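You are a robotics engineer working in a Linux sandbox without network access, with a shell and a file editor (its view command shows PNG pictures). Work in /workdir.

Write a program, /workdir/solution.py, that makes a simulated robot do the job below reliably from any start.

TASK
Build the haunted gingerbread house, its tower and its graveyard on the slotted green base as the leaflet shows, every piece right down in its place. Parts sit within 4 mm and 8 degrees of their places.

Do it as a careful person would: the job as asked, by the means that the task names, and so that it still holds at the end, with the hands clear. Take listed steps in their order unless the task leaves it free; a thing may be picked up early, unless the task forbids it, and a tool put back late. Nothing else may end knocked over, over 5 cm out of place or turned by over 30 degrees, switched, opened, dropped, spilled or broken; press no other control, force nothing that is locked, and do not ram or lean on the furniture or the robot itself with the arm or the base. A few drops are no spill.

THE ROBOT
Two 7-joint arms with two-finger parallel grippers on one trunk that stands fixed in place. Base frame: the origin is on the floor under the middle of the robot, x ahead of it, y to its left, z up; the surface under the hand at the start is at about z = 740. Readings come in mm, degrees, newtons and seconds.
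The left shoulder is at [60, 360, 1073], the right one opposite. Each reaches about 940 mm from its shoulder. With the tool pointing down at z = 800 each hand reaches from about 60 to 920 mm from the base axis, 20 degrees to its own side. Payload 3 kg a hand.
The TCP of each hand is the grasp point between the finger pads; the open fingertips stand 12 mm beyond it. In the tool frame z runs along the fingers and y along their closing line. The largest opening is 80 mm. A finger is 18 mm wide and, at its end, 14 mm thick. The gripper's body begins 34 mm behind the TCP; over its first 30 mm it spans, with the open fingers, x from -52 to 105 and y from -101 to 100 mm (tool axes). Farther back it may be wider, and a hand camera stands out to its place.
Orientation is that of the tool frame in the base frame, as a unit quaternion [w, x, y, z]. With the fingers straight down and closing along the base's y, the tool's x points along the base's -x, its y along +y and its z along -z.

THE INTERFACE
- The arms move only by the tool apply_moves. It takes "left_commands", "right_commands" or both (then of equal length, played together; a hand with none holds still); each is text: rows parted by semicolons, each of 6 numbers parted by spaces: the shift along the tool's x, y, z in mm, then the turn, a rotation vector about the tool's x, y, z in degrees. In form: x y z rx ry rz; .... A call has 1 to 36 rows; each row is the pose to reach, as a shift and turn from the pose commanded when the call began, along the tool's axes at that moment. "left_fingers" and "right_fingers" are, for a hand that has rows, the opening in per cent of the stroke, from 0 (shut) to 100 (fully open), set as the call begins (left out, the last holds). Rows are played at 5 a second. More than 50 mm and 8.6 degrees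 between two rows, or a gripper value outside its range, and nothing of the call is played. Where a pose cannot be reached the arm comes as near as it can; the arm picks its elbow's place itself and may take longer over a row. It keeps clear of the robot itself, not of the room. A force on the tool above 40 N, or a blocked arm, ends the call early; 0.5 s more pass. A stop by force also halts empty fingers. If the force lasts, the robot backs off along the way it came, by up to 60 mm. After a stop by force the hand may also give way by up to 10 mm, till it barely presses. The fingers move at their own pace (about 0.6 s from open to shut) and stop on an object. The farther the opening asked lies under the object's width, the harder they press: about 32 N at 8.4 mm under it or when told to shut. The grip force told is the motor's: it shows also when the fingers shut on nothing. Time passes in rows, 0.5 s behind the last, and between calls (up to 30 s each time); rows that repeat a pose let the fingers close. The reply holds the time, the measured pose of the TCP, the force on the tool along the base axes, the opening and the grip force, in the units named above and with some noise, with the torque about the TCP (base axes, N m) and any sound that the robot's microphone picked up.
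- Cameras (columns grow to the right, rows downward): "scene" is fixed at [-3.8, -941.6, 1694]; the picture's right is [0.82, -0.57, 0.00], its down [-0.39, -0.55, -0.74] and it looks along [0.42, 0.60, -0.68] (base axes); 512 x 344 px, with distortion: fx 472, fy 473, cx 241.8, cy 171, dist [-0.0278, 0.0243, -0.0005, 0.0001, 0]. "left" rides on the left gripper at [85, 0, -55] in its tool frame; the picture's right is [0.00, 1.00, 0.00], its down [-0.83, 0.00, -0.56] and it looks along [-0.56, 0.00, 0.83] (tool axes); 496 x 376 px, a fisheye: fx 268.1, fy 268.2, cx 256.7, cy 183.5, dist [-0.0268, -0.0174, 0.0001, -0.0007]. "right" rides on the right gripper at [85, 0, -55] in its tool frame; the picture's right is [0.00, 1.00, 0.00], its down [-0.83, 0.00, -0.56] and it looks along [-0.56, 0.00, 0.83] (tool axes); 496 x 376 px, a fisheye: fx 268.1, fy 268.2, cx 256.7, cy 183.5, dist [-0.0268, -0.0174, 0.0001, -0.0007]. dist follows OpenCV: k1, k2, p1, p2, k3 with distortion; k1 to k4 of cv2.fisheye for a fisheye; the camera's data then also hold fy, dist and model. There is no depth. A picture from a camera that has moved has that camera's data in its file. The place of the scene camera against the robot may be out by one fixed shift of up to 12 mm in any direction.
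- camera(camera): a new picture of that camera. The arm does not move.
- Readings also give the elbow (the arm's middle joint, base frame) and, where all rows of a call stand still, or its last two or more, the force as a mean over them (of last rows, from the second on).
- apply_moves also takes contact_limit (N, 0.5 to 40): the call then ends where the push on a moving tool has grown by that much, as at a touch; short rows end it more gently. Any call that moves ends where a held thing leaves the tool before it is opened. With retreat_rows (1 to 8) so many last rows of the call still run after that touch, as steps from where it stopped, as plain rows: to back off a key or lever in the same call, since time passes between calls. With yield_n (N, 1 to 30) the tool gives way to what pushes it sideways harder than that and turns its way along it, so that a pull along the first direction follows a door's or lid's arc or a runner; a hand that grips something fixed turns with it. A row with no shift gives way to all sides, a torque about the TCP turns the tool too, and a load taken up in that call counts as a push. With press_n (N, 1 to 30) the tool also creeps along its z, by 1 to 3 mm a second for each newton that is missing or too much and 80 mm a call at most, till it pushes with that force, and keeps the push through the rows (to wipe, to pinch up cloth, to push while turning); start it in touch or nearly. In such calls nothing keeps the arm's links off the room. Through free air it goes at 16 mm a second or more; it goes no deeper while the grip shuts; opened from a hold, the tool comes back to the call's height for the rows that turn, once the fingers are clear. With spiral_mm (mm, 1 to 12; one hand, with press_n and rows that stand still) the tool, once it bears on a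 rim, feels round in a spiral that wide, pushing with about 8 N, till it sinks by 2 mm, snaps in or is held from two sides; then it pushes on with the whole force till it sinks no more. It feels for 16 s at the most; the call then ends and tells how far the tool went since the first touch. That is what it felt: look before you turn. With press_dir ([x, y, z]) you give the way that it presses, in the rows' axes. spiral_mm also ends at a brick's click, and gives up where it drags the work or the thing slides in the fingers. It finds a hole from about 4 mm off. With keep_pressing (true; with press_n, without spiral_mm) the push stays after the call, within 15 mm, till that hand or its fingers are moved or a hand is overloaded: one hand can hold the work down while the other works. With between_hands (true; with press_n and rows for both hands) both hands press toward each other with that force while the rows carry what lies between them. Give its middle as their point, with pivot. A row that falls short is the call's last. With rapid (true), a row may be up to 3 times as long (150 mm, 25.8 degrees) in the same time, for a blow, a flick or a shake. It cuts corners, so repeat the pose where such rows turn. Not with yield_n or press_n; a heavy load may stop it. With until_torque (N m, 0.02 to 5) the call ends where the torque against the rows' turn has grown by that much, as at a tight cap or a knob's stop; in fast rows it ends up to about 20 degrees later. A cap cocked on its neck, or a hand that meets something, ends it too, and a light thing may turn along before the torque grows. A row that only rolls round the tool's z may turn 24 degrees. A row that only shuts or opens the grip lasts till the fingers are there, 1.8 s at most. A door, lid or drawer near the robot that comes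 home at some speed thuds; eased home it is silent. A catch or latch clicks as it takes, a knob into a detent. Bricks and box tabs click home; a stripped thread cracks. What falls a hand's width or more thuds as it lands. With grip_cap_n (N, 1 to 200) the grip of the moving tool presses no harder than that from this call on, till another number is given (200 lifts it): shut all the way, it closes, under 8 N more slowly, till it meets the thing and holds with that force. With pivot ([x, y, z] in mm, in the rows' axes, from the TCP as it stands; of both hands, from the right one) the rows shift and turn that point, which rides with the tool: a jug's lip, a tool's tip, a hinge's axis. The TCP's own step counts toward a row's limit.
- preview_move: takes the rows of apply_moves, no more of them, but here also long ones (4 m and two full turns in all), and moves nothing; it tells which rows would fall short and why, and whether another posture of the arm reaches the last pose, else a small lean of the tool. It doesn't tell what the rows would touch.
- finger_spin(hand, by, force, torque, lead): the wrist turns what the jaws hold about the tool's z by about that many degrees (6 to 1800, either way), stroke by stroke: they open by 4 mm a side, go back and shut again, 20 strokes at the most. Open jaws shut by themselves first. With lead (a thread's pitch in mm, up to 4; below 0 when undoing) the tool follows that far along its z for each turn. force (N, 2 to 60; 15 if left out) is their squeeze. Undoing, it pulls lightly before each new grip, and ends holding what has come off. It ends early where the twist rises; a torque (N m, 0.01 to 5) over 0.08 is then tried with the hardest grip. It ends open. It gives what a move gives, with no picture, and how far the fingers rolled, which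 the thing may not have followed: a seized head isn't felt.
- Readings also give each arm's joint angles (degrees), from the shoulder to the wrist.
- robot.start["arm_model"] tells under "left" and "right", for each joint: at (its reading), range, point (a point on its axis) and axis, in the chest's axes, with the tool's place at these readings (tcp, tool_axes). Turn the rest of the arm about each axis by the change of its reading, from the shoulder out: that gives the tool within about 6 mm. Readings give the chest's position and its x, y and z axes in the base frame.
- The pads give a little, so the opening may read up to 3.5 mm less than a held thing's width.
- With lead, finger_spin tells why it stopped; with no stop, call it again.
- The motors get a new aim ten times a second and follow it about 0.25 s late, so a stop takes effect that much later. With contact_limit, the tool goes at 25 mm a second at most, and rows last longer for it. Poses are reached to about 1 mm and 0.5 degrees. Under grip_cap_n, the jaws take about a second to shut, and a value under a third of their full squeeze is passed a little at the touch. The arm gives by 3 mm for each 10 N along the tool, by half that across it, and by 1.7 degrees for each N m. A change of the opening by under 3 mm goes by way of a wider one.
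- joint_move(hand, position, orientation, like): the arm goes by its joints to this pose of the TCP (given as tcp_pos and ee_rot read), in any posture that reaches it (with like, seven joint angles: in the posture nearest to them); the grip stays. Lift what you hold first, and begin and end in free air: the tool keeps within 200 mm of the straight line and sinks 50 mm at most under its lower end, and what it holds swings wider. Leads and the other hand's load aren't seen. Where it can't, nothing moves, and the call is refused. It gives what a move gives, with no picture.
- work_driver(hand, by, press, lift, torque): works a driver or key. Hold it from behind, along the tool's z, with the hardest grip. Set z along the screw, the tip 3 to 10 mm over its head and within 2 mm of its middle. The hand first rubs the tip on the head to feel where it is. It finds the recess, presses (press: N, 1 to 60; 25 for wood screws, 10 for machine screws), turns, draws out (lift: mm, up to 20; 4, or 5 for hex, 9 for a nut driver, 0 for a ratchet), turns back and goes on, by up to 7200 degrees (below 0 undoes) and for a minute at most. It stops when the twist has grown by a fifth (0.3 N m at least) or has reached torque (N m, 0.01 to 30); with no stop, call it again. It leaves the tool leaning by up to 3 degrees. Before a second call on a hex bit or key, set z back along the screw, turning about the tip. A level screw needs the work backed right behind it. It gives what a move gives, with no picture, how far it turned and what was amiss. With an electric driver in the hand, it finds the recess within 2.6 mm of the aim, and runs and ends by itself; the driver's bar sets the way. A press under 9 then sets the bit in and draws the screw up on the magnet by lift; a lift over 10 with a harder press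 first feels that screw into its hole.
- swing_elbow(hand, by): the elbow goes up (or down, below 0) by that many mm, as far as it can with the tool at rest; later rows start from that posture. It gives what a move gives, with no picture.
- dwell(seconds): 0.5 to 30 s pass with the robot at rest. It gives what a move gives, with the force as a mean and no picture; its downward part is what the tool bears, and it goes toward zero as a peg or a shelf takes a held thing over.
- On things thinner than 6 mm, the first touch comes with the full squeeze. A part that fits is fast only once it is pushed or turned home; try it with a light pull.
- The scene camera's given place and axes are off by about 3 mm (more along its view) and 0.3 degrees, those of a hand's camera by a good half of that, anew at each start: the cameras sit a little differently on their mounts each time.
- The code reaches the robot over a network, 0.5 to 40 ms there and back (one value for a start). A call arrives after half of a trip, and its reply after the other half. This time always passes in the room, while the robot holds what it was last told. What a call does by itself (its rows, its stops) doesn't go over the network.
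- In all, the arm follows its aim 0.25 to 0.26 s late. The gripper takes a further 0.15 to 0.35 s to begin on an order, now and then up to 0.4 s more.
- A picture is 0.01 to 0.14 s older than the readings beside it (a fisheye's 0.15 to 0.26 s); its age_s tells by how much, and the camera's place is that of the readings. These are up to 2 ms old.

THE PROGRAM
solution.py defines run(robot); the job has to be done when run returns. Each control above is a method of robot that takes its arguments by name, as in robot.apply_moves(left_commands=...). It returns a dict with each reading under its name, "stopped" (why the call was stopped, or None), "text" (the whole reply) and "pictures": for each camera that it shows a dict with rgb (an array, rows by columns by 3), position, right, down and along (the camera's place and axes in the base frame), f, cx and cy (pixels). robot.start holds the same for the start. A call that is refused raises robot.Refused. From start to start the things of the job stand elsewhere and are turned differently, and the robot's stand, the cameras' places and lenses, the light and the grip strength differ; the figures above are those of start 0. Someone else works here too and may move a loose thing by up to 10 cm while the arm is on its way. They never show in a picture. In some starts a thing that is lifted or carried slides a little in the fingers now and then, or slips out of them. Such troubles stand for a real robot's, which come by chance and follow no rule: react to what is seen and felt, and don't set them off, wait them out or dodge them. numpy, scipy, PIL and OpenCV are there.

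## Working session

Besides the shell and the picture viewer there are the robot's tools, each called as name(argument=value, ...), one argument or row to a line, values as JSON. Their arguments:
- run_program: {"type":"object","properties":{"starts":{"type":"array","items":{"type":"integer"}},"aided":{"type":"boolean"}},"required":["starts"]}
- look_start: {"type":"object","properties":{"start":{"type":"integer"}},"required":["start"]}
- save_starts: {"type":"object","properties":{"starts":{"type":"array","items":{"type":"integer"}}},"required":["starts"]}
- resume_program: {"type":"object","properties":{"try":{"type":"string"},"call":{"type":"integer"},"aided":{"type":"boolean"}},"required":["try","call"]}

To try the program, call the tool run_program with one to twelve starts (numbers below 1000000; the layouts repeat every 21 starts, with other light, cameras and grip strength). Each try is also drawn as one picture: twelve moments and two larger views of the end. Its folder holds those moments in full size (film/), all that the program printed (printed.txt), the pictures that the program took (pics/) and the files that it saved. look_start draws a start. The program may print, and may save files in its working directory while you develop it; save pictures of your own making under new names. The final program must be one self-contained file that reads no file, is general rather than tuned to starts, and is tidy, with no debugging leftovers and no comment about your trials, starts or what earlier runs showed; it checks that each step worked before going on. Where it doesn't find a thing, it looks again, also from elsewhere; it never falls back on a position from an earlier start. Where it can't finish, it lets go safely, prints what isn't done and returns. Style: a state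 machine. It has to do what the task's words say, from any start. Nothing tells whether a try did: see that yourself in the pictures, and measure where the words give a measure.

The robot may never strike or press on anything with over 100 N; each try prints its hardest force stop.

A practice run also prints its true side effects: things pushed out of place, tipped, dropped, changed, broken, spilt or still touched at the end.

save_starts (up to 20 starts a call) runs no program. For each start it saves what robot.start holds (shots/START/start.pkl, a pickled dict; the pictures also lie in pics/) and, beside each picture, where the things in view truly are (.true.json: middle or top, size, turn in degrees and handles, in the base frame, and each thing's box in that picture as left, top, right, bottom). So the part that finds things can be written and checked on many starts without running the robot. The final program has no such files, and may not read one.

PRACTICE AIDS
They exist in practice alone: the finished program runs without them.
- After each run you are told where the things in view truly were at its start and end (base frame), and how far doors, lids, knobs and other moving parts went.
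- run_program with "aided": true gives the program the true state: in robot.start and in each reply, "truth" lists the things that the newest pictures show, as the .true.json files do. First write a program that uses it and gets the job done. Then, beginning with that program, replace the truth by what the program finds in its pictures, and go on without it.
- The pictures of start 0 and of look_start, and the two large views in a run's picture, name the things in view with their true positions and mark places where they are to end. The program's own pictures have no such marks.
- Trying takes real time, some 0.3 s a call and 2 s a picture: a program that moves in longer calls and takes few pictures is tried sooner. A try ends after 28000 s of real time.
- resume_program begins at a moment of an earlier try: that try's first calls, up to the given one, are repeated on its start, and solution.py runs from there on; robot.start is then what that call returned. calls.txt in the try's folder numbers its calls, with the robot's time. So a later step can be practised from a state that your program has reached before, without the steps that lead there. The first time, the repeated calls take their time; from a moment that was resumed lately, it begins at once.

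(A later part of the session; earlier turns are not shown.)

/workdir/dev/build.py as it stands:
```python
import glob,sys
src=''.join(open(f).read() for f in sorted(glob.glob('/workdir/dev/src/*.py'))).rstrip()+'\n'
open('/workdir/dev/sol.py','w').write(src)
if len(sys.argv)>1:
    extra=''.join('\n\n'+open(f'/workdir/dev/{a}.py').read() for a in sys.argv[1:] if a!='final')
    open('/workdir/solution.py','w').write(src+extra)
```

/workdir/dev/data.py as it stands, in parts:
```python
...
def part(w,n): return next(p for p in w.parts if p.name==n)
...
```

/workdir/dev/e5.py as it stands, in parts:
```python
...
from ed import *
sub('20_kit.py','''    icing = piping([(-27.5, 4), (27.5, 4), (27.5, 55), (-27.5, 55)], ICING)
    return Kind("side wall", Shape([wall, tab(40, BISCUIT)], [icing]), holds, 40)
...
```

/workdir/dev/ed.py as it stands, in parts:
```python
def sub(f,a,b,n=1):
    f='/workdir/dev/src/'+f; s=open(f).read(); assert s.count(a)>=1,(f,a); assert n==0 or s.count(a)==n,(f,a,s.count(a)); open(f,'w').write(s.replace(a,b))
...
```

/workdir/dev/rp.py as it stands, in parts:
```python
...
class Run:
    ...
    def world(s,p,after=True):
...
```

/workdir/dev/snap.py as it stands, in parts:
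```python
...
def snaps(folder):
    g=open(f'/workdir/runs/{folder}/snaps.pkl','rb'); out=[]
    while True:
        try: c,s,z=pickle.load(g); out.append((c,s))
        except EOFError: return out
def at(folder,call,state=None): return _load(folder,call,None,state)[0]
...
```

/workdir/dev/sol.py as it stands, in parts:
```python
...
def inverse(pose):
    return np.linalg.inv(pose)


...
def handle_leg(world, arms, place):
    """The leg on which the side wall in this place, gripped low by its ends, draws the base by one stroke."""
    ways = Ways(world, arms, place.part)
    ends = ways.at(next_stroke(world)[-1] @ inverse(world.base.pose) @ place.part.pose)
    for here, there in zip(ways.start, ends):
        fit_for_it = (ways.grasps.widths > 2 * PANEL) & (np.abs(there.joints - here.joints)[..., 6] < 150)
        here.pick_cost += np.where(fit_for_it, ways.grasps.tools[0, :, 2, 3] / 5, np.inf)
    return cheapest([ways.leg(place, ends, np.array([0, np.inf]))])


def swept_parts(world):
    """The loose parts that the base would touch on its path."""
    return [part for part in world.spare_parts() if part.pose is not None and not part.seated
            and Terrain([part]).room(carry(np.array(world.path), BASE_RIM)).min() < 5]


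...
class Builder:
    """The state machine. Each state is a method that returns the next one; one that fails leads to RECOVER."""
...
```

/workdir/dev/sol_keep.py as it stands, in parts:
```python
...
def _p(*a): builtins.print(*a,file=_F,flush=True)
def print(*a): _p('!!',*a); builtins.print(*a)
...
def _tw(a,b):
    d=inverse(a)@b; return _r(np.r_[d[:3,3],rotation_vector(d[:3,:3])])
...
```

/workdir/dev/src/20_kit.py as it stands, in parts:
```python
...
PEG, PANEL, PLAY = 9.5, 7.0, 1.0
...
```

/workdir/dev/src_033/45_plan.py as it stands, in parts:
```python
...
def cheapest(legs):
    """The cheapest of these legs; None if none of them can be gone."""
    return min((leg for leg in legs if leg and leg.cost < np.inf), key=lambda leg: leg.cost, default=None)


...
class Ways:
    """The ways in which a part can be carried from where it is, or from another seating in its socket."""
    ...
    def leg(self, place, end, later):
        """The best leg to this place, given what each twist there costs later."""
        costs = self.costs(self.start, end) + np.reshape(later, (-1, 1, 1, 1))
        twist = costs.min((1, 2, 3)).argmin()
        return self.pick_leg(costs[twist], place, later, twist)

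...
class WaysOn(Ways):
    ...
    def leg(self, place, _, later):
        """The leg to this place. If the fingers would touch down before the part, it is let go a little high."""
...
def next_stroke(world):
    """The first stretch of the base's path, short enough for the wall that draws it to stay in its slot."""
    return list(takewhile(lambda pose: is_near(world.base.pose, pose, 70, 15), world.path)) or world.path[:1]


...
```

```bash
cd /workdir/dev; cat hooks.py snap.py; sed -n 55,80p src/70_search.py; grep -n "is_flipped\|\.flip\b\|fallen" src/*.py; sed -n 70,125p src/20_kit.py
```

```text
import time, pickle, resource, builtins, traceback
_T0=time.time(); _LOG=[]; _B=[None]; _LAST=[None]; _F=open('dbg.txt','w')
def _p(*a): builtins.print(*a,file=_F,flush=True)
def print(*a): _p('!!',*a); builtins.print(*a)
def _r(a,n=1): return np.round(np.asarray(a,float),n).tolist()
def _tw(a,b):
    d=inverse(a)@b; return _r(np.r_[d[:3,3],rotation_vector(d[:3,:3])])
def _wrap(cls,name,after):
    f=getattr(cls,name)
    def g(self,*a,**k):
        r=f(self,*a,**k); after(self,r,*a,**k); return r
    setattr(cls,name,g)
def _state(name):
    f=getattr(Builder,name)
    def g(self):
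        c=time.process_time(); _B[0]=self
        try:
            r=f(self); _snap(self,r)
            if _STOP and _STOP(self,name,r): return State.DONE
            return r
        finally:
            l=self.leg
            _p(f"[{self.body.reading['clock']:.0f}s c{_N[0]} p{_N[1]} cpu{time.process_time()-c:.1f}] {name}"+(f" {l.part.name} {l.hand} cost {l.cost:.1f} w{l.width:.0f} lean {angle_between((l.part.pose@l.grasp)[:3,2],-UP):.0f} -> {l.place.on} {l.place.kind} step {l.place.step}" if l and name=='plan' and l.part.pose is not None else ''))
            w=self.world
            _LOG.append((name,_N[0],_N[1],[(t.pose,t.seated,t.faced,t.doubt) for t in [w.base,w.bench,w.leaflet]+w.parts],[w.parts.index(p.part) if p.part else None for p in w.places],{h:(c.mount,c.tints) for h,c in self.eyes.cameras.items()} if name=='survey' else None))
            pickle.dump((_LOG,_V),open('log.pkl','wb'))
    setattr(Builder,name,g)
for _n in State:
    if _n is not State.DONE: _state(_n.name.lower())
_N=[0,0]; _V=[]; _RESUME=None; _STOP=None
class _Robot:
    def __init__(s,r): s.r=r; s.start=r.start; s.Refused=r.Refused
    def __getattr__(s,n):
        def g(**k):
            _N[0]+=1; _N[1]+=n=='camera'
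            r=getattr(s.r,n)(**k)
            if n=='apply_moves' and (r['stopped'] or 'press_n' in k):
                h='left' if 'left_commands' in k else 'right'
                _p('      stop:',str(r['stopped'])[:70],'F',r[h+'_contact_force'],'spiral' if 'spiral_mm' in k else 'press' if 'press_n' in k else '',[v for q,v in r.items() if 'first touch' in q])
            if n=='apply_moves': _LAST[0]=k,r['text']
            snd=[(q,v) for q,v in r.items() if 'sound' in q or 'heard' in q]
            if snd: _p('      sound',snd)
            return r
        return g
def _look(self,r,*hands):
    b=self.body; w=self.world
    for h,v in zip(hands,r): _V.append((h,[(b.gap(x),b.tool(x)) for x in HANDS],[t.pose for t in [w.base,w.bench,w.leaflet]+w.parts],self.cameras[h].mount,{x:(w.parts.index(l[0]),l[1]) for x,l in b.loads.items() if l},v.drift))
_wrap(Eyes,'look',_look)
_judge=judge; _last=[None,True]
def judge(views,shape,pose,others):
    v=_judge(views,shape,pose,others)
    if _last[0] is None or _last[1] or v.edges>_last[0].edges: _last[0]=v
    return v
_found=[None]
_wrap(Search,'near',lambda s,r,*a:_found.__setitem__(0,r) if _found[0] is None or r.worth>_found[0].worth else None)
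_wrap(Search,'best',lambda s,r,*a:_found.__setitem__(0,r))
def _moved(cls,name,get):
    f=getattr(cls,name)
    def g(self,*a,**k):
        _found[0]=None; _last[:]=None,name!='measure_load'
        t=get(self,*a); p=None if t.pose is None else t.pose.copy(); r=f(self,*a,**k); q=t.pose; v=_found[0].verdict if _found[0] else _last[0]
        _p(f"    {name} {t.name} p{_N[1]}",r,_tw(p,q) if p is not None and q is not None and name!='search' else None if q is None else (_r(q[:3,3]),round(angle_between(q[:3,2],UP)),t.seated),f"e{v.edges:.2f} n{v.seen:.0f}" if v else '',f"w{_found[0].worth:.2f}" if _found[0] else '', f'faced {t.faced:.1f}' if t.faced else '')
        return r
    setattr(cls,name,g)
for _n in ('follow_ground','confirm','search','measure_seat','find_ground'): _moved(Eyes,_n,lambda s,t,*a:t)
_moved(Eyes,'measure_load',lambda s,h,*a:s.body.loads[h][0])
def _short(self,r,hand,poses,*a,**k):
    if r=='the arm fell short': _p('      SHORT',_LAST[0][0],'\n',_LAST[0][1])
_wrap(Body,'play',_short)
_lg=Builder.let_go
def _let_go(self,o,*a):
    h=self.leg.hand
    if self.leg.place.part is None and self.leg.place.pose is not None: _p('    release',_tw(self.goal(),self.leg.part.pose),'F',self.body.reading[h+'_contact_force'],'gap',self.body.gap(h),'lean %.0f'%angle_between(self.body.tool(h)[:3,2],-UP))
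    _lg(self,o,*a)
Builder.let_go=_let_go
def run(robot):
    try:
        if _RESUME:
            b,st,n=_load(_RESUME[0],_RESUME[1],_Robot(robot),*_RESUME[2:]); _N[0]=n[0]; b.body.reading=robot.start
            def first(): del b.survey; return State[st]
            b.survey=first; b.run()
        else: Builder(_Robot(robot)).run()
    except Exception: _p(traceback.format_exc()); raise
    w=_B[0].world
    _p('final',[(p.name,_r(p.middle,0)) for p in w.parts if p.pose is not None])
    print('sim %.0f s, real %.0f s, cpu %.0f s, mem %.0f MB'%(_B[0].body.reading['clock'],time.time()-_T0,time.process_time(),resource.getrusage(0).ru_maxrss/1000))
import io, zlib
_FIXED={**{('k',n):k for n,k in KINDS.items()},**{('s',n):k.shape for n,k in KINDS.items()},('b',0):BASE,('b',1):BENCH,('b',2):LEAFLET}
_IDS={id(v):k for k,v in _FIXED.items()}
class _Pk(pickle.Pickler):
    def persistent_id(s,o): return 'robot' if isinstance(o,_Robot) else _IDS.get(id(o))
def _snap(b,state):
    r=b.body.reading; b.body.reading={k:v for k,v in r.items() if k not in('pictures','arm_model')}
    f=io.BytesIO()
    class P(_Pk):
        def reducer_override(s,o):
            if type(o).__name__ in _CLASSES and type(o) is globals()[type(o).__name__]: return (_new,(type(o).__name__,),o.__dict__)
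            return NotImplemented
        def persistent_id(s,o): return 'new' if o is _new else _Pk.persistent_id(s,o)
    P(f).dump((b,state.name,list(_N))); b.body.reading=r
    with open('snaps.pkl','ab') as g: pickle.dump((_N[0],state.name,zlib.compress(f.getvalue())),g)
_CLASSES=('Builder','World','Body','Eyes','Camera','Arm','Thing','Place',"Leg","Aim")
def _new(n): return object.__new__(globals()[n])
def _load(folder,call,robot=None,state=None):
    g=open(f'/workdir/runs/{folder}/snaps.pkl','rb')
    while True:
        c,s,z=pickle.load(g)
        if c==call and state in (None,s): break
    class U(pickle.Unpickler):
        def persistent_load(s,k): return robot if k=='robot' else _new if k=='new' else _FIXED[tuple(k)]
    return U(io.BytesIO(zlib.decompress(z))).load()
import sys,os; os.chdir('/tmp'); sys.path.insert(0,'/workdir/dev')
from data import *
import data
exec(open('/workdir/dev/hooks.py').read().split('import io, zlib')[1].join(['import io,zlib\n_Robot=type(None)\n','']))
def snaps(folder):
    g=open(f'/workdir/runs/{folder}/snaps.pkl','rb'); out=[]
    while True:
        try: c,s,z=pickle.load(g); out.append((c,s))
        except EOFError: return out
def at(folder,call,state=None): return _load(folder,call,None,state)[0]
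class Aim: pass
    shown, seen = mark_shares(views, kind, pose @ np.array([turn(z=angle) for angle in angles]), others)
    best = np.argmax(shown - 1e-4 * np.abs(angles))
    share = shown[best] / (seen[best] + 0.5)
    return turn(z=angles[best]), shown[best] * (share > MARKED), share


def is_flipped(views, kind, pose, others):
    """Whether the views show a part the other way up than at this pose."""
    if kind.flip is None:
        return False
    poses = pose, pose @ kind.flip
    if kind.marks is None:
        as_it_is, flipped = (judge(views, kind.shape, each, others).support for each in poses)
        return flipped > as_it_is + TAB_SUPPORT
    as_it_is, flipped = (judge(views, kind.shape, each, others).edges + read_marks(views, kind, each, others)[2]
                         for each in poses)
    return flipped > as_it_is + 0.1


class Lie(Enum):
    SEATED = auto()
    LOOSE = auto()
    PROPPED = auto()


@dataclass
src/40_world.py:9:    clearly its marks have been seen; a fallen part may lie anyhow. What is no part always stands at
src/40_world.py:20:    fallen: bool = False
src/70_search.py:61:def is_flipped(views, kind, pose, others):
src/70_search.py:63:    if kind.flip is None:
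src/70_search.py:65:    poses = pose, pose @ kind.flip
src/70_search.py:122:            return chances * self.off_rims(view) if colour == STONE and self.thing.fallen else chances
src/70_search.py:250:            up, tilt = (0.4, 0.3) if upright or self.thing.fallen else (2, 4)
src/70_search.py:255:        if kind and is_flipped(views, kind, pose, self.others):
src/70_search.py:256:            pose, lie = pose @ kind.flip, Lie.LOOSE if lie is Lie.SEATED else lie
src/70_search.py:278:        if self.thing.fallen:
src/70_search.py:285:        lies = [Lie.SEATED] if seated else [Lie.LOOSE] + [Lie.PROPPED] * self.thing.fallen
src/70_search.py:291:        middle, flip = carry(found.pose, self.pivot), self.thing.kind.flip
src/70_search.py:298:            if self.thing.fallen:
src/70_search.py:312:        if self.thing.kind and found and (self.thing.fallen or found[0].worth < SURE):
src/80_eyes.py:184:        seeds = search.seeds(5 if part.name == "ghost" or part.fallen else 3, last) if seeds is None else seeds
src/80_eyes.py:239:            part.fallen |= part.pose is None
src/80_eyes.py:270:        part.pose = best[1] @ part.kind.flip if is_flipped(views, part.kind, best[1], others) else best[1]
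src/90_builder.py:106:        part.pose, part.fallen = None, True
src/90_builder.py:132:            part.fallen = not part.seated
src/90_builder.py:163:        part.fallen, part.misgrips = True, []
src/90_builder.py:200:        part.misgrips, part.fallen = [], False
src/90_builder.py:335:            part.fallen = True
src/90_builder.py:382:        part.pose, part.doubt, part.fallen = self.world.laid_down(part.shape, part.pose), 15, True
TAB_HOLDS = middle_holds(ALONG, (-11, 2))


def gable(name, tab_length):
    wall = plate([(-45, 0), (45, 0), (45, 59.5), (0, 104.5), (-45, 59.5)], PANEL, BISCUIT)
    holds = face_holds((0, 84, 0), (0, 91, 0.2), (12, 76, 0.1), (23, 65, 0.1), (34, 52, 0.3), (34, 32, 0.5))
    icing = piping([(-42, 4), (42, 4), (42, 58), (0, 100), (-42, 58)], ICING)
    return Kind(name, Shape([wall, tab(tab_length, BISCUIT)], [icing]), holds + TAB_HOLDS, tab_length)


def side_wall():
    wall = block((-30.5, 30.5), (-PANEL / 2, PANEL / 2), (0, 58), BISCUIT)
    holds = face_holds((0, 47, 0), (0, 53, 0.2), (20, 48, 0.2), (23, 53, 0.4))
    holds += middle_holds(ALONG, (47, 0.2), (53, 0.3), (32, 0.2), (12, 0.6)) + TAB_HOLDS
    icing = piping([(-27.5, 3.5), (27.5, 3.5), (27.5, 54.5), (-27.5, 54.5)], ICING)
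    return Kind("side wall", Shape([wall, tab(40, BISCUIT)], [icing]), holds, 40, flip=shift(z=58) @ turn(x=180))


def fence():
    solids = [tab(56, STONE), block((-36.5, 36.5), (-PANEL / 2, PANEL / 2), (0, 7), STONE),
              block((-36.5, 36.5), (-PANEL / 2, PANEL / 2), (14.5, 19), STONE)]
    solids += [plate([(x - 3.5, 7), (x + 3.5, 7), (x + 3.5, 23), (x, 28.5), (x - 3.5, 23)], PANEL, STONE)
               for x in range(-33, 34, 11)]
    holds = face_holds((0, 14, 0), (0, 20, 0.2), (11, 16, 0.1), (22, 16, 0.2), (27.5, 19, 0.4))
    return Kind("fence", Shape(solids), holds + middle_holds(ALONG, (15, 0.8), (19, 0.9), (6, 1)) + TAB_HOLDS, 56)


def gravestone():
    head = [(x, 22 + z) for x, z in circle(13, 16) if z > -1] + [(-13, 0), (13, 0)]
    holds = face_holds((0, 20, 0), (0, 27, 0.1), (6, 23, 0.2), (8, 27, 0.3))
    holds += middle_holds(ALONG, (18, 0.1), (25, 0.3), (5, 0.8))
    return Kind("gravestone", Shape([plate(head, PANEL, STONE), tab(16, STONE)]), holds, 16)


def tree():
    solids = [tab(21.5, LIQUORICE), block((-12.5, 12.5), (-PANEL / 2, PANEL / 2), (0, 6), LIQUORICE),
              plate([(-5, 6), (5, 6), (4.2, 79), (0, 82), (-4.2, 79)], PANEL, LIQUORICE)]
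    for side in (-1, 1):
        for a, b, radius in (((0, 32), (18, 44), 3), ((18, 44), (20, 58), 3),
                             ((0, 62), (12, 73), 2.6), ((12, 73), (13.5, 87), 2.6)):
            ends = [(side * (x + u), z + v) for x, z in (a, b) for u, v in circle(radius, 8)]
            solids.append(plate(ends, PANEL, LIQUORICE))
    holds = (face_holds((0, 68, 0), (0, 75, 0.2), (0, 58, 0.2))
             + middle_holds(ALONG, (81, 0.7), (55, 0.5), (47, 0.5), (18, 0.6), (-2, 1)))
    return Kind("tree", Shape(solids), holds, 21.5)


def roof():
    slopes = [plate([(0, 51), (0, 58.2), (side * 58.2, 0), (side * 51, 0)], 91.5, PURPLE) for side in (-1, 1)]
    holds = middle_holds(ACROSS, (68, 0.1), (71, 0.2)) + middle_holds(ALONG, (63, 0), (67, 0.1))
    holds += [((45, y, 9.6), ALONG, 135, 3) for y in (-33, 0, 33)]
    return Kind("roof", Shape(slopes + [square(22, (48, 72.4), PURPLE)]), holds)


def drum(name, radius, height, window_z):
    body = lathe([(radius, 0), (radius, height)], BISCUIT)
```

```bash
cd /workdir/dev; cat ../runs/034_start318/dbg.txt | tail -30; python -c "
from snap import *
print(snaps('034_start318'))"; cat q6.py; sed -n 240,316p src/70_search.py; sed -n 250,297p src/80_eyes.py
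```

```text
    confirm door gable p9 True [-0.6, 0.4, 0.5, -8.9, -0.0, 0.2] e0.53 n2573 w0.80 
    confirm side wall p9 False [0.0, -0.0, 0.0, -0.0, 0.0, 0.0] e0.08 n990 w-0.08 
    confirm side wall p10 False [0.0, 0.0, 0.0, -0.0, 0.0, -0.0] e0.10 n613 w0.01 
    confirm tree p10 True [-0.1, -0.9, -0.3, 0.6, -0.2, -0.4] e0.75 n654 w0.88 
    confirm fence p10 True [-0.1, -0.5, 0.0, 1.1, -0.0, 0.2] e0.68 n573 w0.78 
    confirm fence p10 True [0.3, -0.6, 0.0, 0.3, 0.1, -0.0] e0.70 n475 w0.90 
    confirm gravestone p10 True [0.7, 0.2, -0.0, -0.1, 0.0, 0.2] e0.89 n270 w1.00 
    confirm gravestone p10 True [0.7, 0.4, -0.0, -0.2, 0.1, 0.2] e0.87 n204 w0.92 
    confirm gravestone p10 True [0.7, 0.4, -0.0, -0.4, 0.1, 0.3] e0.82 n169 w0.89 
    search roof p10 True ([814.1, -514.0, 747.1], 6, False) e0.77 n838 w1.05 
    search spire p10 True ([853.5, -246.8, 761.5], 0, False) e0.78 n526 w1.05 
    search wide drum p10 True ([939.7, -235.9, 761.5], 0, False) e0.74 n619 w1.07 faced 46.9
    search slim drum p10 True ([714.1, -507.1, 757.2], 92, False) e0.66 n372 w0.90 faced 18.2
    search chimney p10 True ([720.0, -427.0, 765.0], 1, True) e0.77 n346 w0.96 
    search pumpkin p10 True ([779.6, -286.9, 764.4], 0, True) e0.82 n317 w1.19 faced 1.7
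    search side wall p10 True ([739.3, 128.7, 772.3], 62, False) e0.64 n1404 w0.88 
    search ghost p10 True ([645.0, -493.8, 755.0], 98, False) e0.56 n215 w0.76 
    search roof p11 True ([814.5, -512.3, 747.5], 7, False) e0.71 n1366 w1.01 
    search spire p12 True ([853.4, -247.0, 761.5], 0, False) e0.74 n653 w1.03 
    search wide drum p13 True ([939.7, -236.0, 761.5], 0, False) e0.74 n721 w1.11 faced 57.6
    search slim drum p14 True ([714.1, -506.0, 757.1], 92, False) e0.69 n599 w1.04 faced 44.4
    search chimney p15 True ([720.0, -427.0, 765.4], 0, True) e0.81 n498 w1.04 
    search pumpkin p16 True ([779.7, -286.9, 764.6], 0, True) e0.84 n395 w1.27 faced 2.5
    search side wall p17 True ([739.3, 129.0, 772.8], 62, False) e0.68 n1767 w0.90 
    search ghost p18 True ([645.0, -493.3, 755.2], 100, False) e0.54 n401 w0.80 
    confirm ghost p19 True [-0.5, 0.8, -0.3, -3.0, 0.7, -61.9] e0.48 n371 w0.80 faced 0.3
    confirm ghost p20 True [-0.1, -0.3, 0.2, 0.1, 1.4, -3.4] e0.54 n554 w0.95 faced 0.9
    confirm ghost p21 True [0.0, -0.0, 0.1, -0.2, -0.2, 0.6] e0.58 n730 w1.00 faced 1.4
[552s c246 p21 cpu68.9] survey
path 80 [('side wall', [815.0, -15.0, 792.0]), ('side wall', [761.0, 128.0, 784.0]), ('window gable', [881.0, 123.0, 812.0]), ('door gable', [799.0, 124.0, 812.0]), ('roof', [815.0, -517.0, 783.0]), ('wide drum', [940.0, -236.0, 783.0]), ('slim drum', [714.0, -521.0, 757.0]), ('spire', [853.0, -247.0, 781.0]), ('chimney', [720.0, -428.0, 773.0]), ('pumpkin', [780.0, -287.0, 773.0]), ('ghost', [641.0, -507.0, 753.0]), ('tree', [880.0, 228.0, 804.0]), ('gravestone', [668.0, -287.0, 777.0]), ('gravestone', [669.0, -345.0, 777.0]), ('gravestone', [668.0, -403.0, 777.0]), ('fence', [736.0, 228.0, 774.0]), ('fence', [680.0, 123.0, 774.0])]
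[(246, 'PLAN')]
from rp import *
import data
np.set_printoptions(precision=2,suppress=True,linewidth=200)
K=KINDS['side wall']; FL=K.flip; K.flip=None
def diff(views,w,t,pose):
    a,b=(judge(views,t.shape,p,w.seen(t)) for p in (pose,pose@FL)); return round(b.support-a.support),round(a.edges,2),round(a.seen)
out=[]
for run in ('032_start234','032_start241','032_start245','032_start248','032_start250'):
    R=Run(run)
    prev=0
    for l in R.L:
        ps=list(range(prev+1,l[2]+1)); prev=l[2]
        if not ps or l[2]>70: continue
        if l[0] not in('survey','pick','carry','check'): continue
        w=R.world(ps[-1]); views=[R.view(p) for p in ps[:12]]
        for t in w.parts:
            if t.name=='side wall' and t.pose is not None and (l[0]=='survey' or min(np.linalg.norm(t.middle-T[:3,3]) for T in views[-1].tools.values())<90):
                pose=Search(views,w,t).near(K.seatings(t.pose),True).pose if t.seated else t.pose
                out.append((*diff(views,w,t,pose),l[0]))
print([(int(a),float(b),int(c),d) for a,b,c,d in sorted(out,reverse=True)])
d='/workdir/runs/033_start318'
files=[f for f in sorted(glob.glob(d+'/pics/*.png'),key=lambda f:int(f.split('/')[-1].split('_')[0])) if '/000_' not in f]
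cams={h:Camera() for h in HANDS}
def V(p):
    f=files[p-1]; h=f.split('_')[-1][:-4]; q=pic(f); T=pose_of(q['position'],np.array([q['right'],q['down'],q['along']]).T)@inverse(LENS)
    return View(q,cams[h],[(gripper_shape(80),T)])
w=World(); w.bench.pose=shift(780,-92,764.5)@turn(z=-90); w.base.pose=shift(778,-46,768)@turn(z=4)
sv=[V(p) for p in range(41,50)]
fit(sv,[g:=level_guess(w.base,w.base.pose),g2:=level_guess(w.bench,w.bench.pose)],w.seen(),(6,4,3,2,1.5),True,list(cams.values())); w.base.pose,w.bench.pose=g.pose,g2.pose
t=w.parts[0]
for ps in ((69,70),(70,),(69,),(71,),(89,90),(91,),(80,),(37,38),(39,)):
    views=[V(p) for p in ps]
    if ps[0]<40: w.base.pose=shift(800,-47,768)@turn(z=3)
    fit(views,[g:=level_guess(w.base,w.base.pose,10,heading=3)],w.seen(),(8,6,4,2),True)
    w.base.pose=g.pose
    t.seated=True; f=Search(views,w,t).near(K.seatings(w.goal(w.places[0])),True)
    print(ps,round(f.worth,2),diff(views,w,t,f.pose))
        turning = 0.001 if kind and kind.sides == ROUND else 1
        if not kind:
            guess, reaches = level_guess(self.thing, pose), (16, 10, 6, 3, 2)
        elif lie is Lie.SEATED:
            spread = 0.8, 0.8, 0.3, 1, 0.5, 30 * turning / kind.shape.radius
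            guess, reaches = Guess(self.thing, pose, pose, spread), (3, 2, 1.5)
        elif lie is Lie.PROPPED:
            guess, reaches = level_guess(self.thing, pose, 8, 4, 10, 20), (6, 5, 3.5, 2.5, 2)
        else:
            upright = kind.peg and abs(pose[2, 2]) > 0.998
            up, tilt = (0.4, 0.3) if upright or self.thing.fallen else (2, 4)
            heading = 20 * (turning if upright else 1)
            guess, reaches = level_guess(self.thing, pose, 8, up, tilt, heading), (5, 3.5, 2.5, 2)
        fit(views, [guess], self.others, reaches)
        pose = guess.pose
        if kind and is_flipped(views, kind, pose, self.others):
            pose, lie = pose @ kind.flip, Lie.LOOSE if lie is Lie.SEATED else lie
        total, area = self.cover(pose, chosen)
        found = Sighting(pose, lie, judge(views, self.shape, pose, self.others), total / (0.65 * area + 1e-12))
        if kind:
            found.spin, found.faced, found.marked = read_marks(views, kind, pose, self.others)
        if kind and lie is not Lie.SEATED:
            sunk = max(0, self.resting(pose)[2, 3] - pose[2, 3])
            found.pose = shift(z=min(sunk, 2)) @ pose
            found.verdict.edges -= 0.05 * max(0, sunk - 2)
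            found.verdict.edges *= self.world.is_open_table(carry(pose, self.pivot))
        return found

    def sightings(self, seed):
        kind, chosen = self.thing.kind, self.best_views(seed, 5 if self.thing.kind else 8)
        if not chosen:
            return []
        options = [(pose, Lie.LOOSE) for stands in self.stands()
                  for pose in self.rough_poses(seed, stands, chosen, self.resting, SLIDING)]
        if kind:
            sockets = [pose for pose in map(self.world.goal, self.world.sockets(self.thing))
                       if np.linalg.norm((pose[:3, 3] - seed)[:2]) < 25]
            options += [(pose, Lie.SEATED) for socket in sockets for pose in kind.seatings(socket)]
        if self.thing.fallen:
            options += [(pose, Lie.PROPPED) for resting in self.props(seed)
                       for pose in self.rough_poses(seed, tumbles(kind), chosen[:3], resting, TIPPING)]
        return [self.sighting(pose, lie, chosen) for pose, lie in options]

    def near(self, poses, seated):
        """The best of the sightings that begin at these poses."""
        lies = [Lie.SEATED] if seated else [Lie.LOOSE] + [Lie.PROPPED] * self.thing.fallen
        return max((self.sighting(pose, lie, range(len(self.views))) for pose, lie in product(poses, lies)),
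                   key=lambda found: found.worth)

    def polished(self, found):
        """The best sighting that hops from this one lead to, with the part at rest if the views allow."""
        middle, flip = carry(found.pose, self.pivot), self.thing.kind.flip
        chosen, props = self.best_views(middle), self.props(middle)
        for _ in range(4):
            hops = HOPS if found.lie is Lie.PROPPED else HOPS[~HOPS[:, 2:4].any(1)]
            options = [(pose, found.lie) for pose in moved(found.pose[None], self.pivot, hops)[0]]
            if flip is not None:
                options.append((self.resting(found.pose @ flip), Lie.LOOSE))
            if self.thing.fallen:
                options += [(self.settled(found.pose, resting), Lie.LOOSE) for resting in props]
                options.append((found.pose, Lie.PROPPED))
            best = max((self.sighting(pose, lie, chosen) for pose, lie in options), key=lambda each: each.worth)
            if best.worth < found.worth + 0.01:
                break
            found = best
        return found

    def best(self, seeds, poses=()):
        """The best sighting near the seeds or at these poses."""
        found = [each for seed in seeds for each in self.sightings(seed)]
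        found += [self.sighting(pose, Lie.LOOSE, self.best_views(carry(pose, self.pivot))) for pose in poses]
        found.sort(key=lambda each: -each.worth)
        if self.thing.kind and found and (self.thing.fallen or found[0].worth < SURE):
            found += [self.polished(each) for each in found[:3] if each.lie is not Lie.SEATED]
        return max(found, key=lambda each: each.worth, default=None)


        if views and self.search(part, views):
            self.make_sure(part, views)
        return part.pose is not None and part.pose is not last

    def measure_load(self, hand, views):
        """Fits the part in this hand to the views. Returns whether they show it there."""
        part, in_tool = self.body.loads[hand]
        tool, others, best = self.body.tool(hand), self.world.seen(part), (0, None)
        frame, cocking = tool @ shift(z=PAD_Z), 0.25 if self.body.gap(hand) < 10 else 1.2
        for reach, x, z, swing in [(2, 0, 0, 0), *product([4], (0, -5, 5), (0, 5), (0, -12, 12))]:
            first = frame @ shift(x, 0, z) @ turn(y=swing) @ inverse(frame) @ tool @ in_tool
            loose = 1 if x or z or swing else 0.4
            guess = Guess(part, first, frame, (3 * loose, 0.6, 3 * loose, cocking, 8 * loose, cocking))
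            fit(views, [guess], others, np.linspace(reach, 1.5, 4))
            edges = judge(views, part.shape, guess.pose, others).edges - 0.1 * (loose - 0.4)
            best = max(best, (edges, guess.pose), key=lambda found: found[0])
            if best[0] > 0.75:
                break
        if best[0] < CLEAR:
            return False
        part.pose = best[1] @ part.kind.flip if is_flipped(views, part.kind, best[1], others) else best[1]
        spin, faced, _ = read_marks(views, part.kind, part.pose, others)
        if part.kind.faces > 1 and faced > min(part.faced, WELL_FACED):
            part.pose, part.faced = part.pose @ spin, faced
        self.body.loads[hand] = part, inverse(tool) @ part.pose
        return True

    def measure_seat(self, part, goal, views, distance=3.0, lean=4.0):
        """Fits a part that should be seated at the goal, from further sides if these views do not show it
        sitting right. Returns whether it does sit right, or None if it is not to be seen there."""
        views = list(views)
        for more in (True, True, False):
            search = Search(views, self.world, part)
            found = search.near(part.kind.seatings(goal), True)
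            raised = search.near([shift(z=rise) @ goal for rise in (5, PEG)], True)
            found = raised if raised.worth > found.worth + 0.1 else found
            right = np.linalg.norm(carry(found.pose, part.shape.middle) - carry(goal, part.shape.middle)) < distance
            right &= angle_between(found.pose[:3, 2], UP) < lean
            close = [] if (right and found.worth > 0.6) or not more else self.look_closely(part, views[-2:])
            if not close:
                break
            views += close
        if found.worth < LIKELY:
            return None
        self.take(part, found)
        return right
```

```bash
cd /workdir/dev; grep -n "def play" -A32 src/50_body.py; grep -n "def fingers" -A14 src/50_body.py; grep -h "find_ground\|follow_ground\|draw" ../runs/0[23]*_start*/dbg.txt | grep -B2 "draw" | tail -60
```

```text
67:    def play(self, hand, poses, opening=None, **options):
68-        """Takes the tool through these poses. Returns why it was stopped, if it was."""
69-        poses = list(poses)
70-        while poses:
71-            start = self.tool(hand)
72-            turns = np.linalg.norm(rotation_vector(start[:3, :3].T @ np.array(poses)[:CALL_ROWS - 1, :3, :3]), axis=1)
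73-            count = max(1, (np.maximum.accumulate(turns) < 150).sum())
74-            call, poses = between(start, poses[0])[:-1][:1] + poses[:count], poses[count:]
75-            orders = {f"{hand}_commands": as_rows(start, call), **options}
76-            if opening is not None:
77-                orders[f"{hand}_fingers"], opening = float(np.clip(100 * opening / STROKE, 0, 100)), None
78-            self.reading = self.robot.apply_moves(**orders)
79-            if self.reading["stopped"]:
80-                return self.reading["stopped"]
81-            if apart(self.tool(hand), call[-1])[0] > 25:
82-                return SHORT
83-        return None
84-
85-    def slide(self, hand, goal, step=ROW_SHIFT, **options):
86-        """A straight move."""
87-        return self.play(hand, between(self.tool(hand), goal, step), **options)
88-
89-    def settle(self, hand, goal, within):
90-        """Small moves until the tool reads as being at the goal."""
91-        for _ in range(3):
92-            if is_near(self.tool(hand), goal, within, 2 * within):
93-                break
94-            self.slide(hand, goal, 15)
95-
96-    def fingers(self, hand, opening):
97-        self.play(hand, [self.tool(hand)], opening)
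98-
99-    def rest(self):
96:    def fingers(self, hand, opening):
97-        self.play(hand, [self.tool(hand)], opening)
98-
99-    def rest(self):
100-        self.reading = self.robot.dwell(seconds=0.5)
101-
102-    def room_along(self, hand, postures, terrain, others, gaps):
103-        """The room around the arm, its load and its hand, with each of these gaps, at each posture."""
104-        arm = self.arms[hand]
105-        tools, balls = arm.forward(postures)[0], arm.all_balls(postures)
106-        rooms = [terrain.arm_room(tools, arm.balls(postures)) + 2, ball_gap(balls, others) - 10,
107-                 ball_gap(balls[:, -len(HAND_BALLS):], arm.trunk) - 10,
108-                 *(terrain.finger_room(tools, gap) for gap in gaps)]
109-        if self.loads[hand]:
110-            part, in_tool = self.loads[hand]
--
    find_ground base p36 True [17.5, -0.1, -0.0, -0.0, 0.0, 0.2] e0.85 n1793 w1.02 
    follow_ground base p36 True [0.0, 0.3, 0.0, -0.0, 0.0, 0.3] e0.85 n1796  
[299s c160 p36 cpu10.1] draw
--
    find_ground base p39 True [0.0, 0.1, 0.0, -0.0, -0.0, 0.3] e0.82 n2284 w0.98 
    follow_ground base p39 True [0.3, -0.0, 0.0, 0.0, 0.0, 0.5] e0.82 n2285  
[337s c179 p39 cpu9.5] draw
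--
    find_ground base p42 True [0.1, -0.2, -0.0, 0.0, -0.0, 0.2] e0.89 n1513 w1.09 
    follow_ground base p42 True [0.2, 0.2, 0.0, 0.0, 0.0, 0.3] e0.89 n1504  
[377s c197 p42 cpu8.9] draw
--
    find_ground base p45 True [-0.3, 0.1, 0.0, -0.0, -0.0, 0.3] e0.87 n2296 w0.96 
    follow_ground base p45 True [0.3, 0.1, 0.0, -0.0, 0.0, 0.2] e0.87 n2300  
[415s c215 p45 cpu9.4] draw
--
    find_ground base p48 True [-0.1, 0.1, 0.0, 0.0, -0.0, 0.2] e0.89 n2316 w0.99 
    follow_ground base p48 True [0.1, 0.3, 0.0, -0.0, -0.0, 0.3] e0.89 n2316  
[445s c233 p48 cpu9.7] draw
--
    find_ground base p51 True [-0.0, 0.0, 0.0, 0.0, -0.0, 0.1] e0.90 n2318 w1.03 
    follow_ground base p51 True [0.0, 0.2, 0.0, -0.0, -0.0, 0.3] e0.90 n2318  
[476s c249 p51 cpu9.6] draw
--
    find_ground base p54 True [-0.1, 0.2, 0.0, 0.0, -0.0, 0.3] e0.92 n2316 w1.06 
    follow_ground base p54 True [0.0, 0.2, 0.0, -0.0, -0.0, 0.4] e0.92 n2318  
[511s c268 p54 cpu9.4] draw
--
    find_ground base p57 True [0.1, -0.3, -0.0, -0.0, 0.0, 0.2] e0.85 n1496 w1.02 
    follow_ground base p57 True [-0.1, -0.1, 0.0, -0.0, -0.0, 0.2] e0.84 n1504  
[561s c286 p57 cpu9.6] draw
--
    find_ground base p26 True [-0.1, 0.1, 0.0, -0.0, -0.0, 0.2] e0.91 n2270 w1.14 
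    follow_ground base p26 True [-0.2, -0.3, 0.0, 0.0, -0.0, 0.4] e0.91 n2292  
[208s c106 p26 cpu10.0] draw
--
    find_ground base p29 True [-0.1, 0.1, 0.0, 0.0, -0.0, 0.1] e0.94 n2274 w1.18 
    follow_ground base p29 True [-0.1, -0.2, 0.0, 0.0, -0.0, 0.2] e0.94 n2275  
[240s c125 p29 cpu10.0] draw
--
    find_ground base p32 True [-0.1, 0.1, 0.0, 0.0, -0.0, 0.2] e0.93 n2274 w1.17 
    follow_ground base p32 True [0.0, -0.3, 0.0, 0.0, -0.0, 0.2] e0.92 n2274  
[274s c145 p32 cpu9.9] draw
--
    find_ground base p35 True [0.0, -0.2, -0.0, -0.0, -0.0, 0.2] e0.85 n1529 w1.02 
    follow_ground base p35 True [0.2, 0.2, 0.0, -0.0, -0.0, 0.2] e0.85 n1529  
[318s c166 p35 cpu9.8] draw
--
    find_ground base p38 True [0.1, -0.2, -0.0, -0.0, 0.0, 0.2] e0.81 n1368 w0.94 
    follow_ground base p38 True [0.1, 0.1, 0.0, -0.0, -0.0, 0.2] e0.81 n1367  
[352s c184 p38 cpu8.8] draw
--
    find_ground base p41 True [0.0, -0.0, 0.0, 0.0, -0.0, 0.0] e0.83 n1373 w0.99 
    follow_ground base p41 True [0.1, -0.1, 0.0, -0.0, -0.0, 0.0] e0.83 n1373  
[392s c203 p41 cpu9.1] draw
--
    find_ground base p44 True [0.0, -0.0, 0.0, 0.0, -0.0, 0.0] e0.80 n1351 w0.93 
    follow_ground base p44 True [-0.0, -0.1, 0.0, 0.0, -0.0, 0.0] e0.80 n1351  
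[435s c222 p44 cpu9.7] draw
```

```bash
cd /workdir/dev; cat > e6.py <<'EOF'
from ed import *
sub('20_kit','[(-27.5, 3.5), (27.5, 3.5), (27.5, 54.5), (-27.5, 54.5)]','[(-27.5, 4), (27.5, 4), (27.5, 55), (-27.5, 55)]')
sub('45_plan','''    """The leg on which the side wall in this place, gripped low by its ends, draws the base by one stroke."""
''','''    """The leg on which the side wall in this place draws the base by one stroke. It is best gripped low by its
    ends; gripped high by them, it would swing between the pads."""
''')
sub('45_plan','''    for here, there in zip(ways.start, ends):
        fit_for_it = (ways.grasps.widths > 2 * PANEL) & (np.abs(there.joints - here.joints)[..., 6] < 150)
        here.pick_cost += np.where(fit_for_it, ways.grasps.tools[0, :, 2, 3] / 5, np.inf)
''','''    heights = ways.grasps.tools[0, :, 2, 3]
    prices = heights / 5 + np.where(ways.grasps.widths > 2 * PANEL, 15 * (heights > 40), 8)
    for here, there in zip(ways.start, ends):
        here.pick_cost += np.where(np.abs(there.joints - here.joints)[..., 6] < 150, prices, np.inf)
''')
EOF
cat ed.py; python e6.py; cat > res.py <<'EOF'
def _stop(b,n,r):
    if n=='draw': _CNT[0]+=1
    return (n in('check','survey') and _CNT[0]>=2) or n in('recover','find')
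_CNT=[0]; _RESUME=('034_start318',246,'PLAN'); _STOP=_stop
_pl=Builder.plan
def _plan(self):
    self.early=[]
    return _pl(self)
Builder.plan=_plan
EOF
python build.py hooks res; cat > q7.py <<'EOF'
from snap import *
b=at('034_start318',246,'PLAN'); w=b.world
l=handle_leg(w,b.body.arms,w.places[0]); print(l.hand,l.cost,l.width,l.grasp.round(2),l.opening)
print([ (t.name,t.fallen) for t in w.parts]); print(swept_parts(w))
EOF
OMP_NUM_THREADS=1 python q7.py; sed -n 1,30p ../runs/034_start318/calls.txt | head -5; tail -3 ../runs/034_start318/calls.txt | cut -c1-200; wc -l ../runs/034_start318/calls.txt
```

```text
def sub(f,a,b,n=1):
    f='/workdir/dev/src/'+f; s=open(f).read(); assert s.count(a)>=1,(f,a); assert n==0 or s.count(a)==n,(f,a,s.count(a)); open(f,'w').write(s.replace(a,b))
def cut(f,a,b,new):
    "replace from the start of a up to the start of b (None: end of file)"
    f='/workdir/dev/src/'+f; s=open(f).read(); i=s.index(a); j=len(s) if b is None else s.index(b,i+1); open(f,'w').write(s[:i]+new+s[j:])
right 10.097828920319579 61.000000000000014 [[ 0.    1.   -0.    0.  ]
 [ 0.94 -0.   -0.34  1.37]
 [-0.34  0.   -0.94 35.76]
 [ 0.    0.    0.    1.  ]] 79.00000000000001
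[('side wall', False), ('side wall', False), ('window gable', False), ('door gable', False), ('roof', False), ('wide drum', False), ('slim drum', False), ('spire', False), ('chimney', False), ('pumpkin', False), ('ghost', False), ('tree', False), ('gravestone', False), ('gravestone', False), ('gravestone', False), ('fence', False), ('fence', False)]
[]
1 1.1 s dwell
2 1.1 s camera
3 1.1 s camera
4 3.5 s apply_moves
5 4.6 s dwell
244 550.9 s apply_moves
245 551.9 s dwell
246 552.0 s camera
246 ../runs/034_start318/calls.txtTraceback (most recent call last):
  File "/workdir/dev/e6.py", line 2, in <module>
    sub('20_kit','[(-27.5, 3.5), (27.5, 3.5), (27.5, 54.5), (-27.5, 54.5)]','[(-27.5, 4), (27.5, 4), (27.5, 55), (-27.5, 55)]')
    ~~~^^^^^^^^^^^^^^^^^^^^^^^^^^^^^^^^^^^^^^^^^^^^^^^^^^^^^^^^^^^^^^^^^^^^^^^^^^^^^^^^^^^^^^^^^^^^^^^^^^^^^^^^^^^^^^^^^^^^^^^^
  File "/workdir/dev/ed.py", line 2, in sub
    f='/workdir/dev/src/'+f; s=open(f).read(); assert s.count(a)>=1,(f,a); assert n==0 or s.count(a)==n,(f,a,s.count(a)); open(f,'w').write(s.replace(a,b))
                               ~~~~^^^
FileNotFoundError: [Errno 2] No such file or directory: '/workdir/dev/src/20_kit'
```

```bash
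cd /workdir/dev; sed -i "s/sub('20_kit'/sub('20_kit.py'/; s/sub('45_plan'/sub('45_plan.py'/" e6.py; python e6.py; cat > res.py <<'EOF'
def _stop(b,n,r):
    if n=='draw': _CNT[0]+=1
    return (n in('check','survey') and _CNT[0]>=3) or n in('recover','find')
_CNT=[0]; _RESUME=('034_start318',246,'PLAN'); _STOP=_stop
_pl=Builder.plan
def _plan(self):
    self.early=[]
    r=_pl(self); _p('grasp',self.leg.grasp[:3,3].round(1),self.leg.width,_tw(self.world.base.pose,next_stroke(self.world)[-1])); return r
Builder.plan=_plan
def handle_leg(world, arms, place):
    ways = Ways(world, arms, place.part)
    ends = ways.at(next_stroke(world)[-1] @ inverse(world.base.pose) @ place.part.pose)
    heights = ways.grasps.tools[0, :, 2, 3]
    prices = heights / 5 + np.where(ways.grasps.widths > 2 * PANEL, 50, 8)
    for here, there in zip(ways.start, ends):
        here.pick_cost += np.where(np.abs(there.joints - here.joints)[..., 6] < 150, prices, np.inf)
    return cheapest([ways.leg(place, ends, np.array([0, np.inf]))])
EOF
python build.py hooks res
```

```text
(no output)
```

resume_program(
  try="033_start318",
  call=175,
)

```text
start 318: the program ran to its end; ended at 446 s after 29 calls; force stops 0; side effects: none; picture: runs/035_start318/film.png
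truly, at the start (base frame, mm): slotted garden base middle [800.0, -47.0, 760.0], turned 3.0 degrees; door gable middle [790.0, 123.0, 813.0], turned -90.0 degrees; window gable middle [880.0, 123.0, 813.0], turned -90.0 degrees; side wall middle [735.0, 123.0, 789.0], turned -90.0 degrees; side wall middle [790.0, 228.0, 789.0], turned -90.0 degrees; biscuit tree middle [880.0, 228.0, 805.0], turned -90.0 degrees; fence middle [680.0, 123.0, 775.0], turned -90.0 degrees; fence middle [735.0, 228.0, 775.0], turned -90.0 degrees; gravestone middle [668.0, -287.0, 778.0], turned -90.0 degrees; gravestone middle [668.0, -345.0, 778.0], turned -90.0 degrees; gravestone middle [668.0, -403.0, 778.0], turned -90.0 degrees; chocolate roof middle [816.0, -518.0, 783.0], turned 97.0 degrees; chimney middle [769.0, -210.0, 769.0], turned -126.0 degrees; wide tower drum middle [940.0, -236.0, 783.0], turned 133.0 degrees; slim tower drum middle [715.0, -522.0, 756.0], turned -180.0 degrees; spire middle [854.0, -247.0, 781.0], turned 153.0 degrees
truly, at the end (base frame, mm): slotted garden base middle [800.0, -47.0, 760.0], turned 3.0 degrees; door gable middle [798.0, 123.0, 813.0], turned -90.0 degrees; window gable middle [880.0, 123.0, 813.0], turned -90.0 degrees; side wall middle [760.0, 128.0, 783.0], turned -90.0 degrees; side wall middle [826.0, -23.0, 799.0], turned -91.0 degrees; biscuit tree middle [880.0, 228.0, 805.0], turned -90.0 degrees; fence middle [680.0, 123.0, 775.0], turned -90.0 degrees; fence middle [735.0, 228.0, 775.0], turned -90.0 degrees; gravestone middle [668.0, -287.0, 778.0], turned -90.0 degrees; gravestone middle [668.0, -345.0, 778.0], turned -90.0 degrees; gravestone middle [668.0, -403.0, 778.0], turned -90.0 degrees; chocolate roof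 middle [816.0, -518.0, 783.0], turned 97.0 degrees; chimney middle [720.0, -427.0, 773.0], turned 90.0 degrees; wide tower drum middle [940.0, -236.0, 783.0], turned 133.0 degrees; slim tower drum middle [715.0, -522.0, 756.0], turned -180.0 degrees; spire middle [854.0, -247.0, 781.0], turned 153.0 degrees
pick: the fingers did not close on the side wall
not done: step 2, side wall
not done: step 2, side wall
not done: step 2, window gable
not done: step 3, door gable
not done: step 4, roof
not done: step 5, wide drum
not done: step 5, slim drum
not done: step 6, spire
not done: step 6, chimney
not done: step 7, pumpkin
not done: step 7, ghost
not done: step 7, tree
not done: step 8, gravestone
not done: step 8, gravestone
not done: step 8, gravestone
not done: step 9, fence
not done: step 9, fence
sim 446 s, real 80 s, cpu 20 s, mem 298 MB
```

```bash
cd /workdir/runs; d=$(ls -d 035*); cat $d/dbg.txt
```

```text
[380s c246 p0 cpu1.5] plan side wall left cost 20.0 w7 lean 40 -> base side wall step 2
grasp [ 2.6  0.  50.1] 7.0 [-68.1, -2.6, -0.0, 0.0, 0.0, -8.9]
    confirm side wall p1 True [0.3, 0.5, 58.1, -179.8, -0.1, 0.1] e0.74 n757 w0.95 
[388s c251 p1 cpu0.4] pick
[388s c251 p1 cpu0.8] plan side wall right cost 49.8 w61 lean 30 -> base side wall step 2
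grasp [ -0.   -2.  -14.5] 61.0 [-67.8, -2.2, -0.0, 0.0, 0.0, -8.9]
    confirm side wall p2 True [0.3, 0.3, -0.0, 0.1, -0.0, -0.2] e0.47 n498 w0.63 
!! pick: the fingers did not close on the side wall
[412s c263 p2 cpu0.8] pick
    search side wall p4 True ([818.5, -19.3, 779.1], 21, False) e0.44 n760 w0.65 
    search side wall p5 True ([818.0, -18.1, 779.8], 21, False) e0.44 n1495 w0.75 
[446s c275 p5 cpu15.6] find
!! not done: step 2, side wall
!! not done: step 2, side wall
!! not done: step 2, window gable
!! not done: step 3, door gable
!! not done: step 4, roof
!! not done: step 5, wide drum
!! not done: step 5, slim drum
!! not done: step 6, spire
!! not done: step 6, chimney
!! not done: step 7, pumpkin
!! not done: step 7, ghost
!! not done: step 7, tree
!! not done: step 8, gravestone
!! not done: step 8, gravestone
!! not done: step 8, gravestone
!! not done: step 9, fence
!! not done: step 9, fence
final [('side wall', [825.0, -23.0, 802.0]), ('side wall', [761.0, 128.0, 784.0]), ('window gable', [880.0, 123.0, 812.0]), ('door gable', [798.0, 124.0, 812.0]), ('roof', [815.0, -517.0, 783.0]), ('wide drum', [940.0, -236.0, 783.0]), ('slim drum', [714.0, -521.0, 757.0]), ('spire', [853.0, -247.0, 781.0]), ('chimney', [720.0, -428.0, 773.0]), ('pumpkin', [780.0, -287.0, 773.0]), ('ghost', [641.0, -507.0, 753.0]), ('tree', [879.0, 228.0, 804.0]), ('gravestone', [668.0, -288.0, 777.0]), ('gravestone', [668.0, -346.0, 777.0]), ('gravestone', [668.0, -404.0, 777.0]), ('fence', [735.0, 228.0, 774.0]), ('fence', [680.0, 123.0, 774.0])]
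!! sim 446 s, real 80 s, cpu 20 s, mem 298 MB
```

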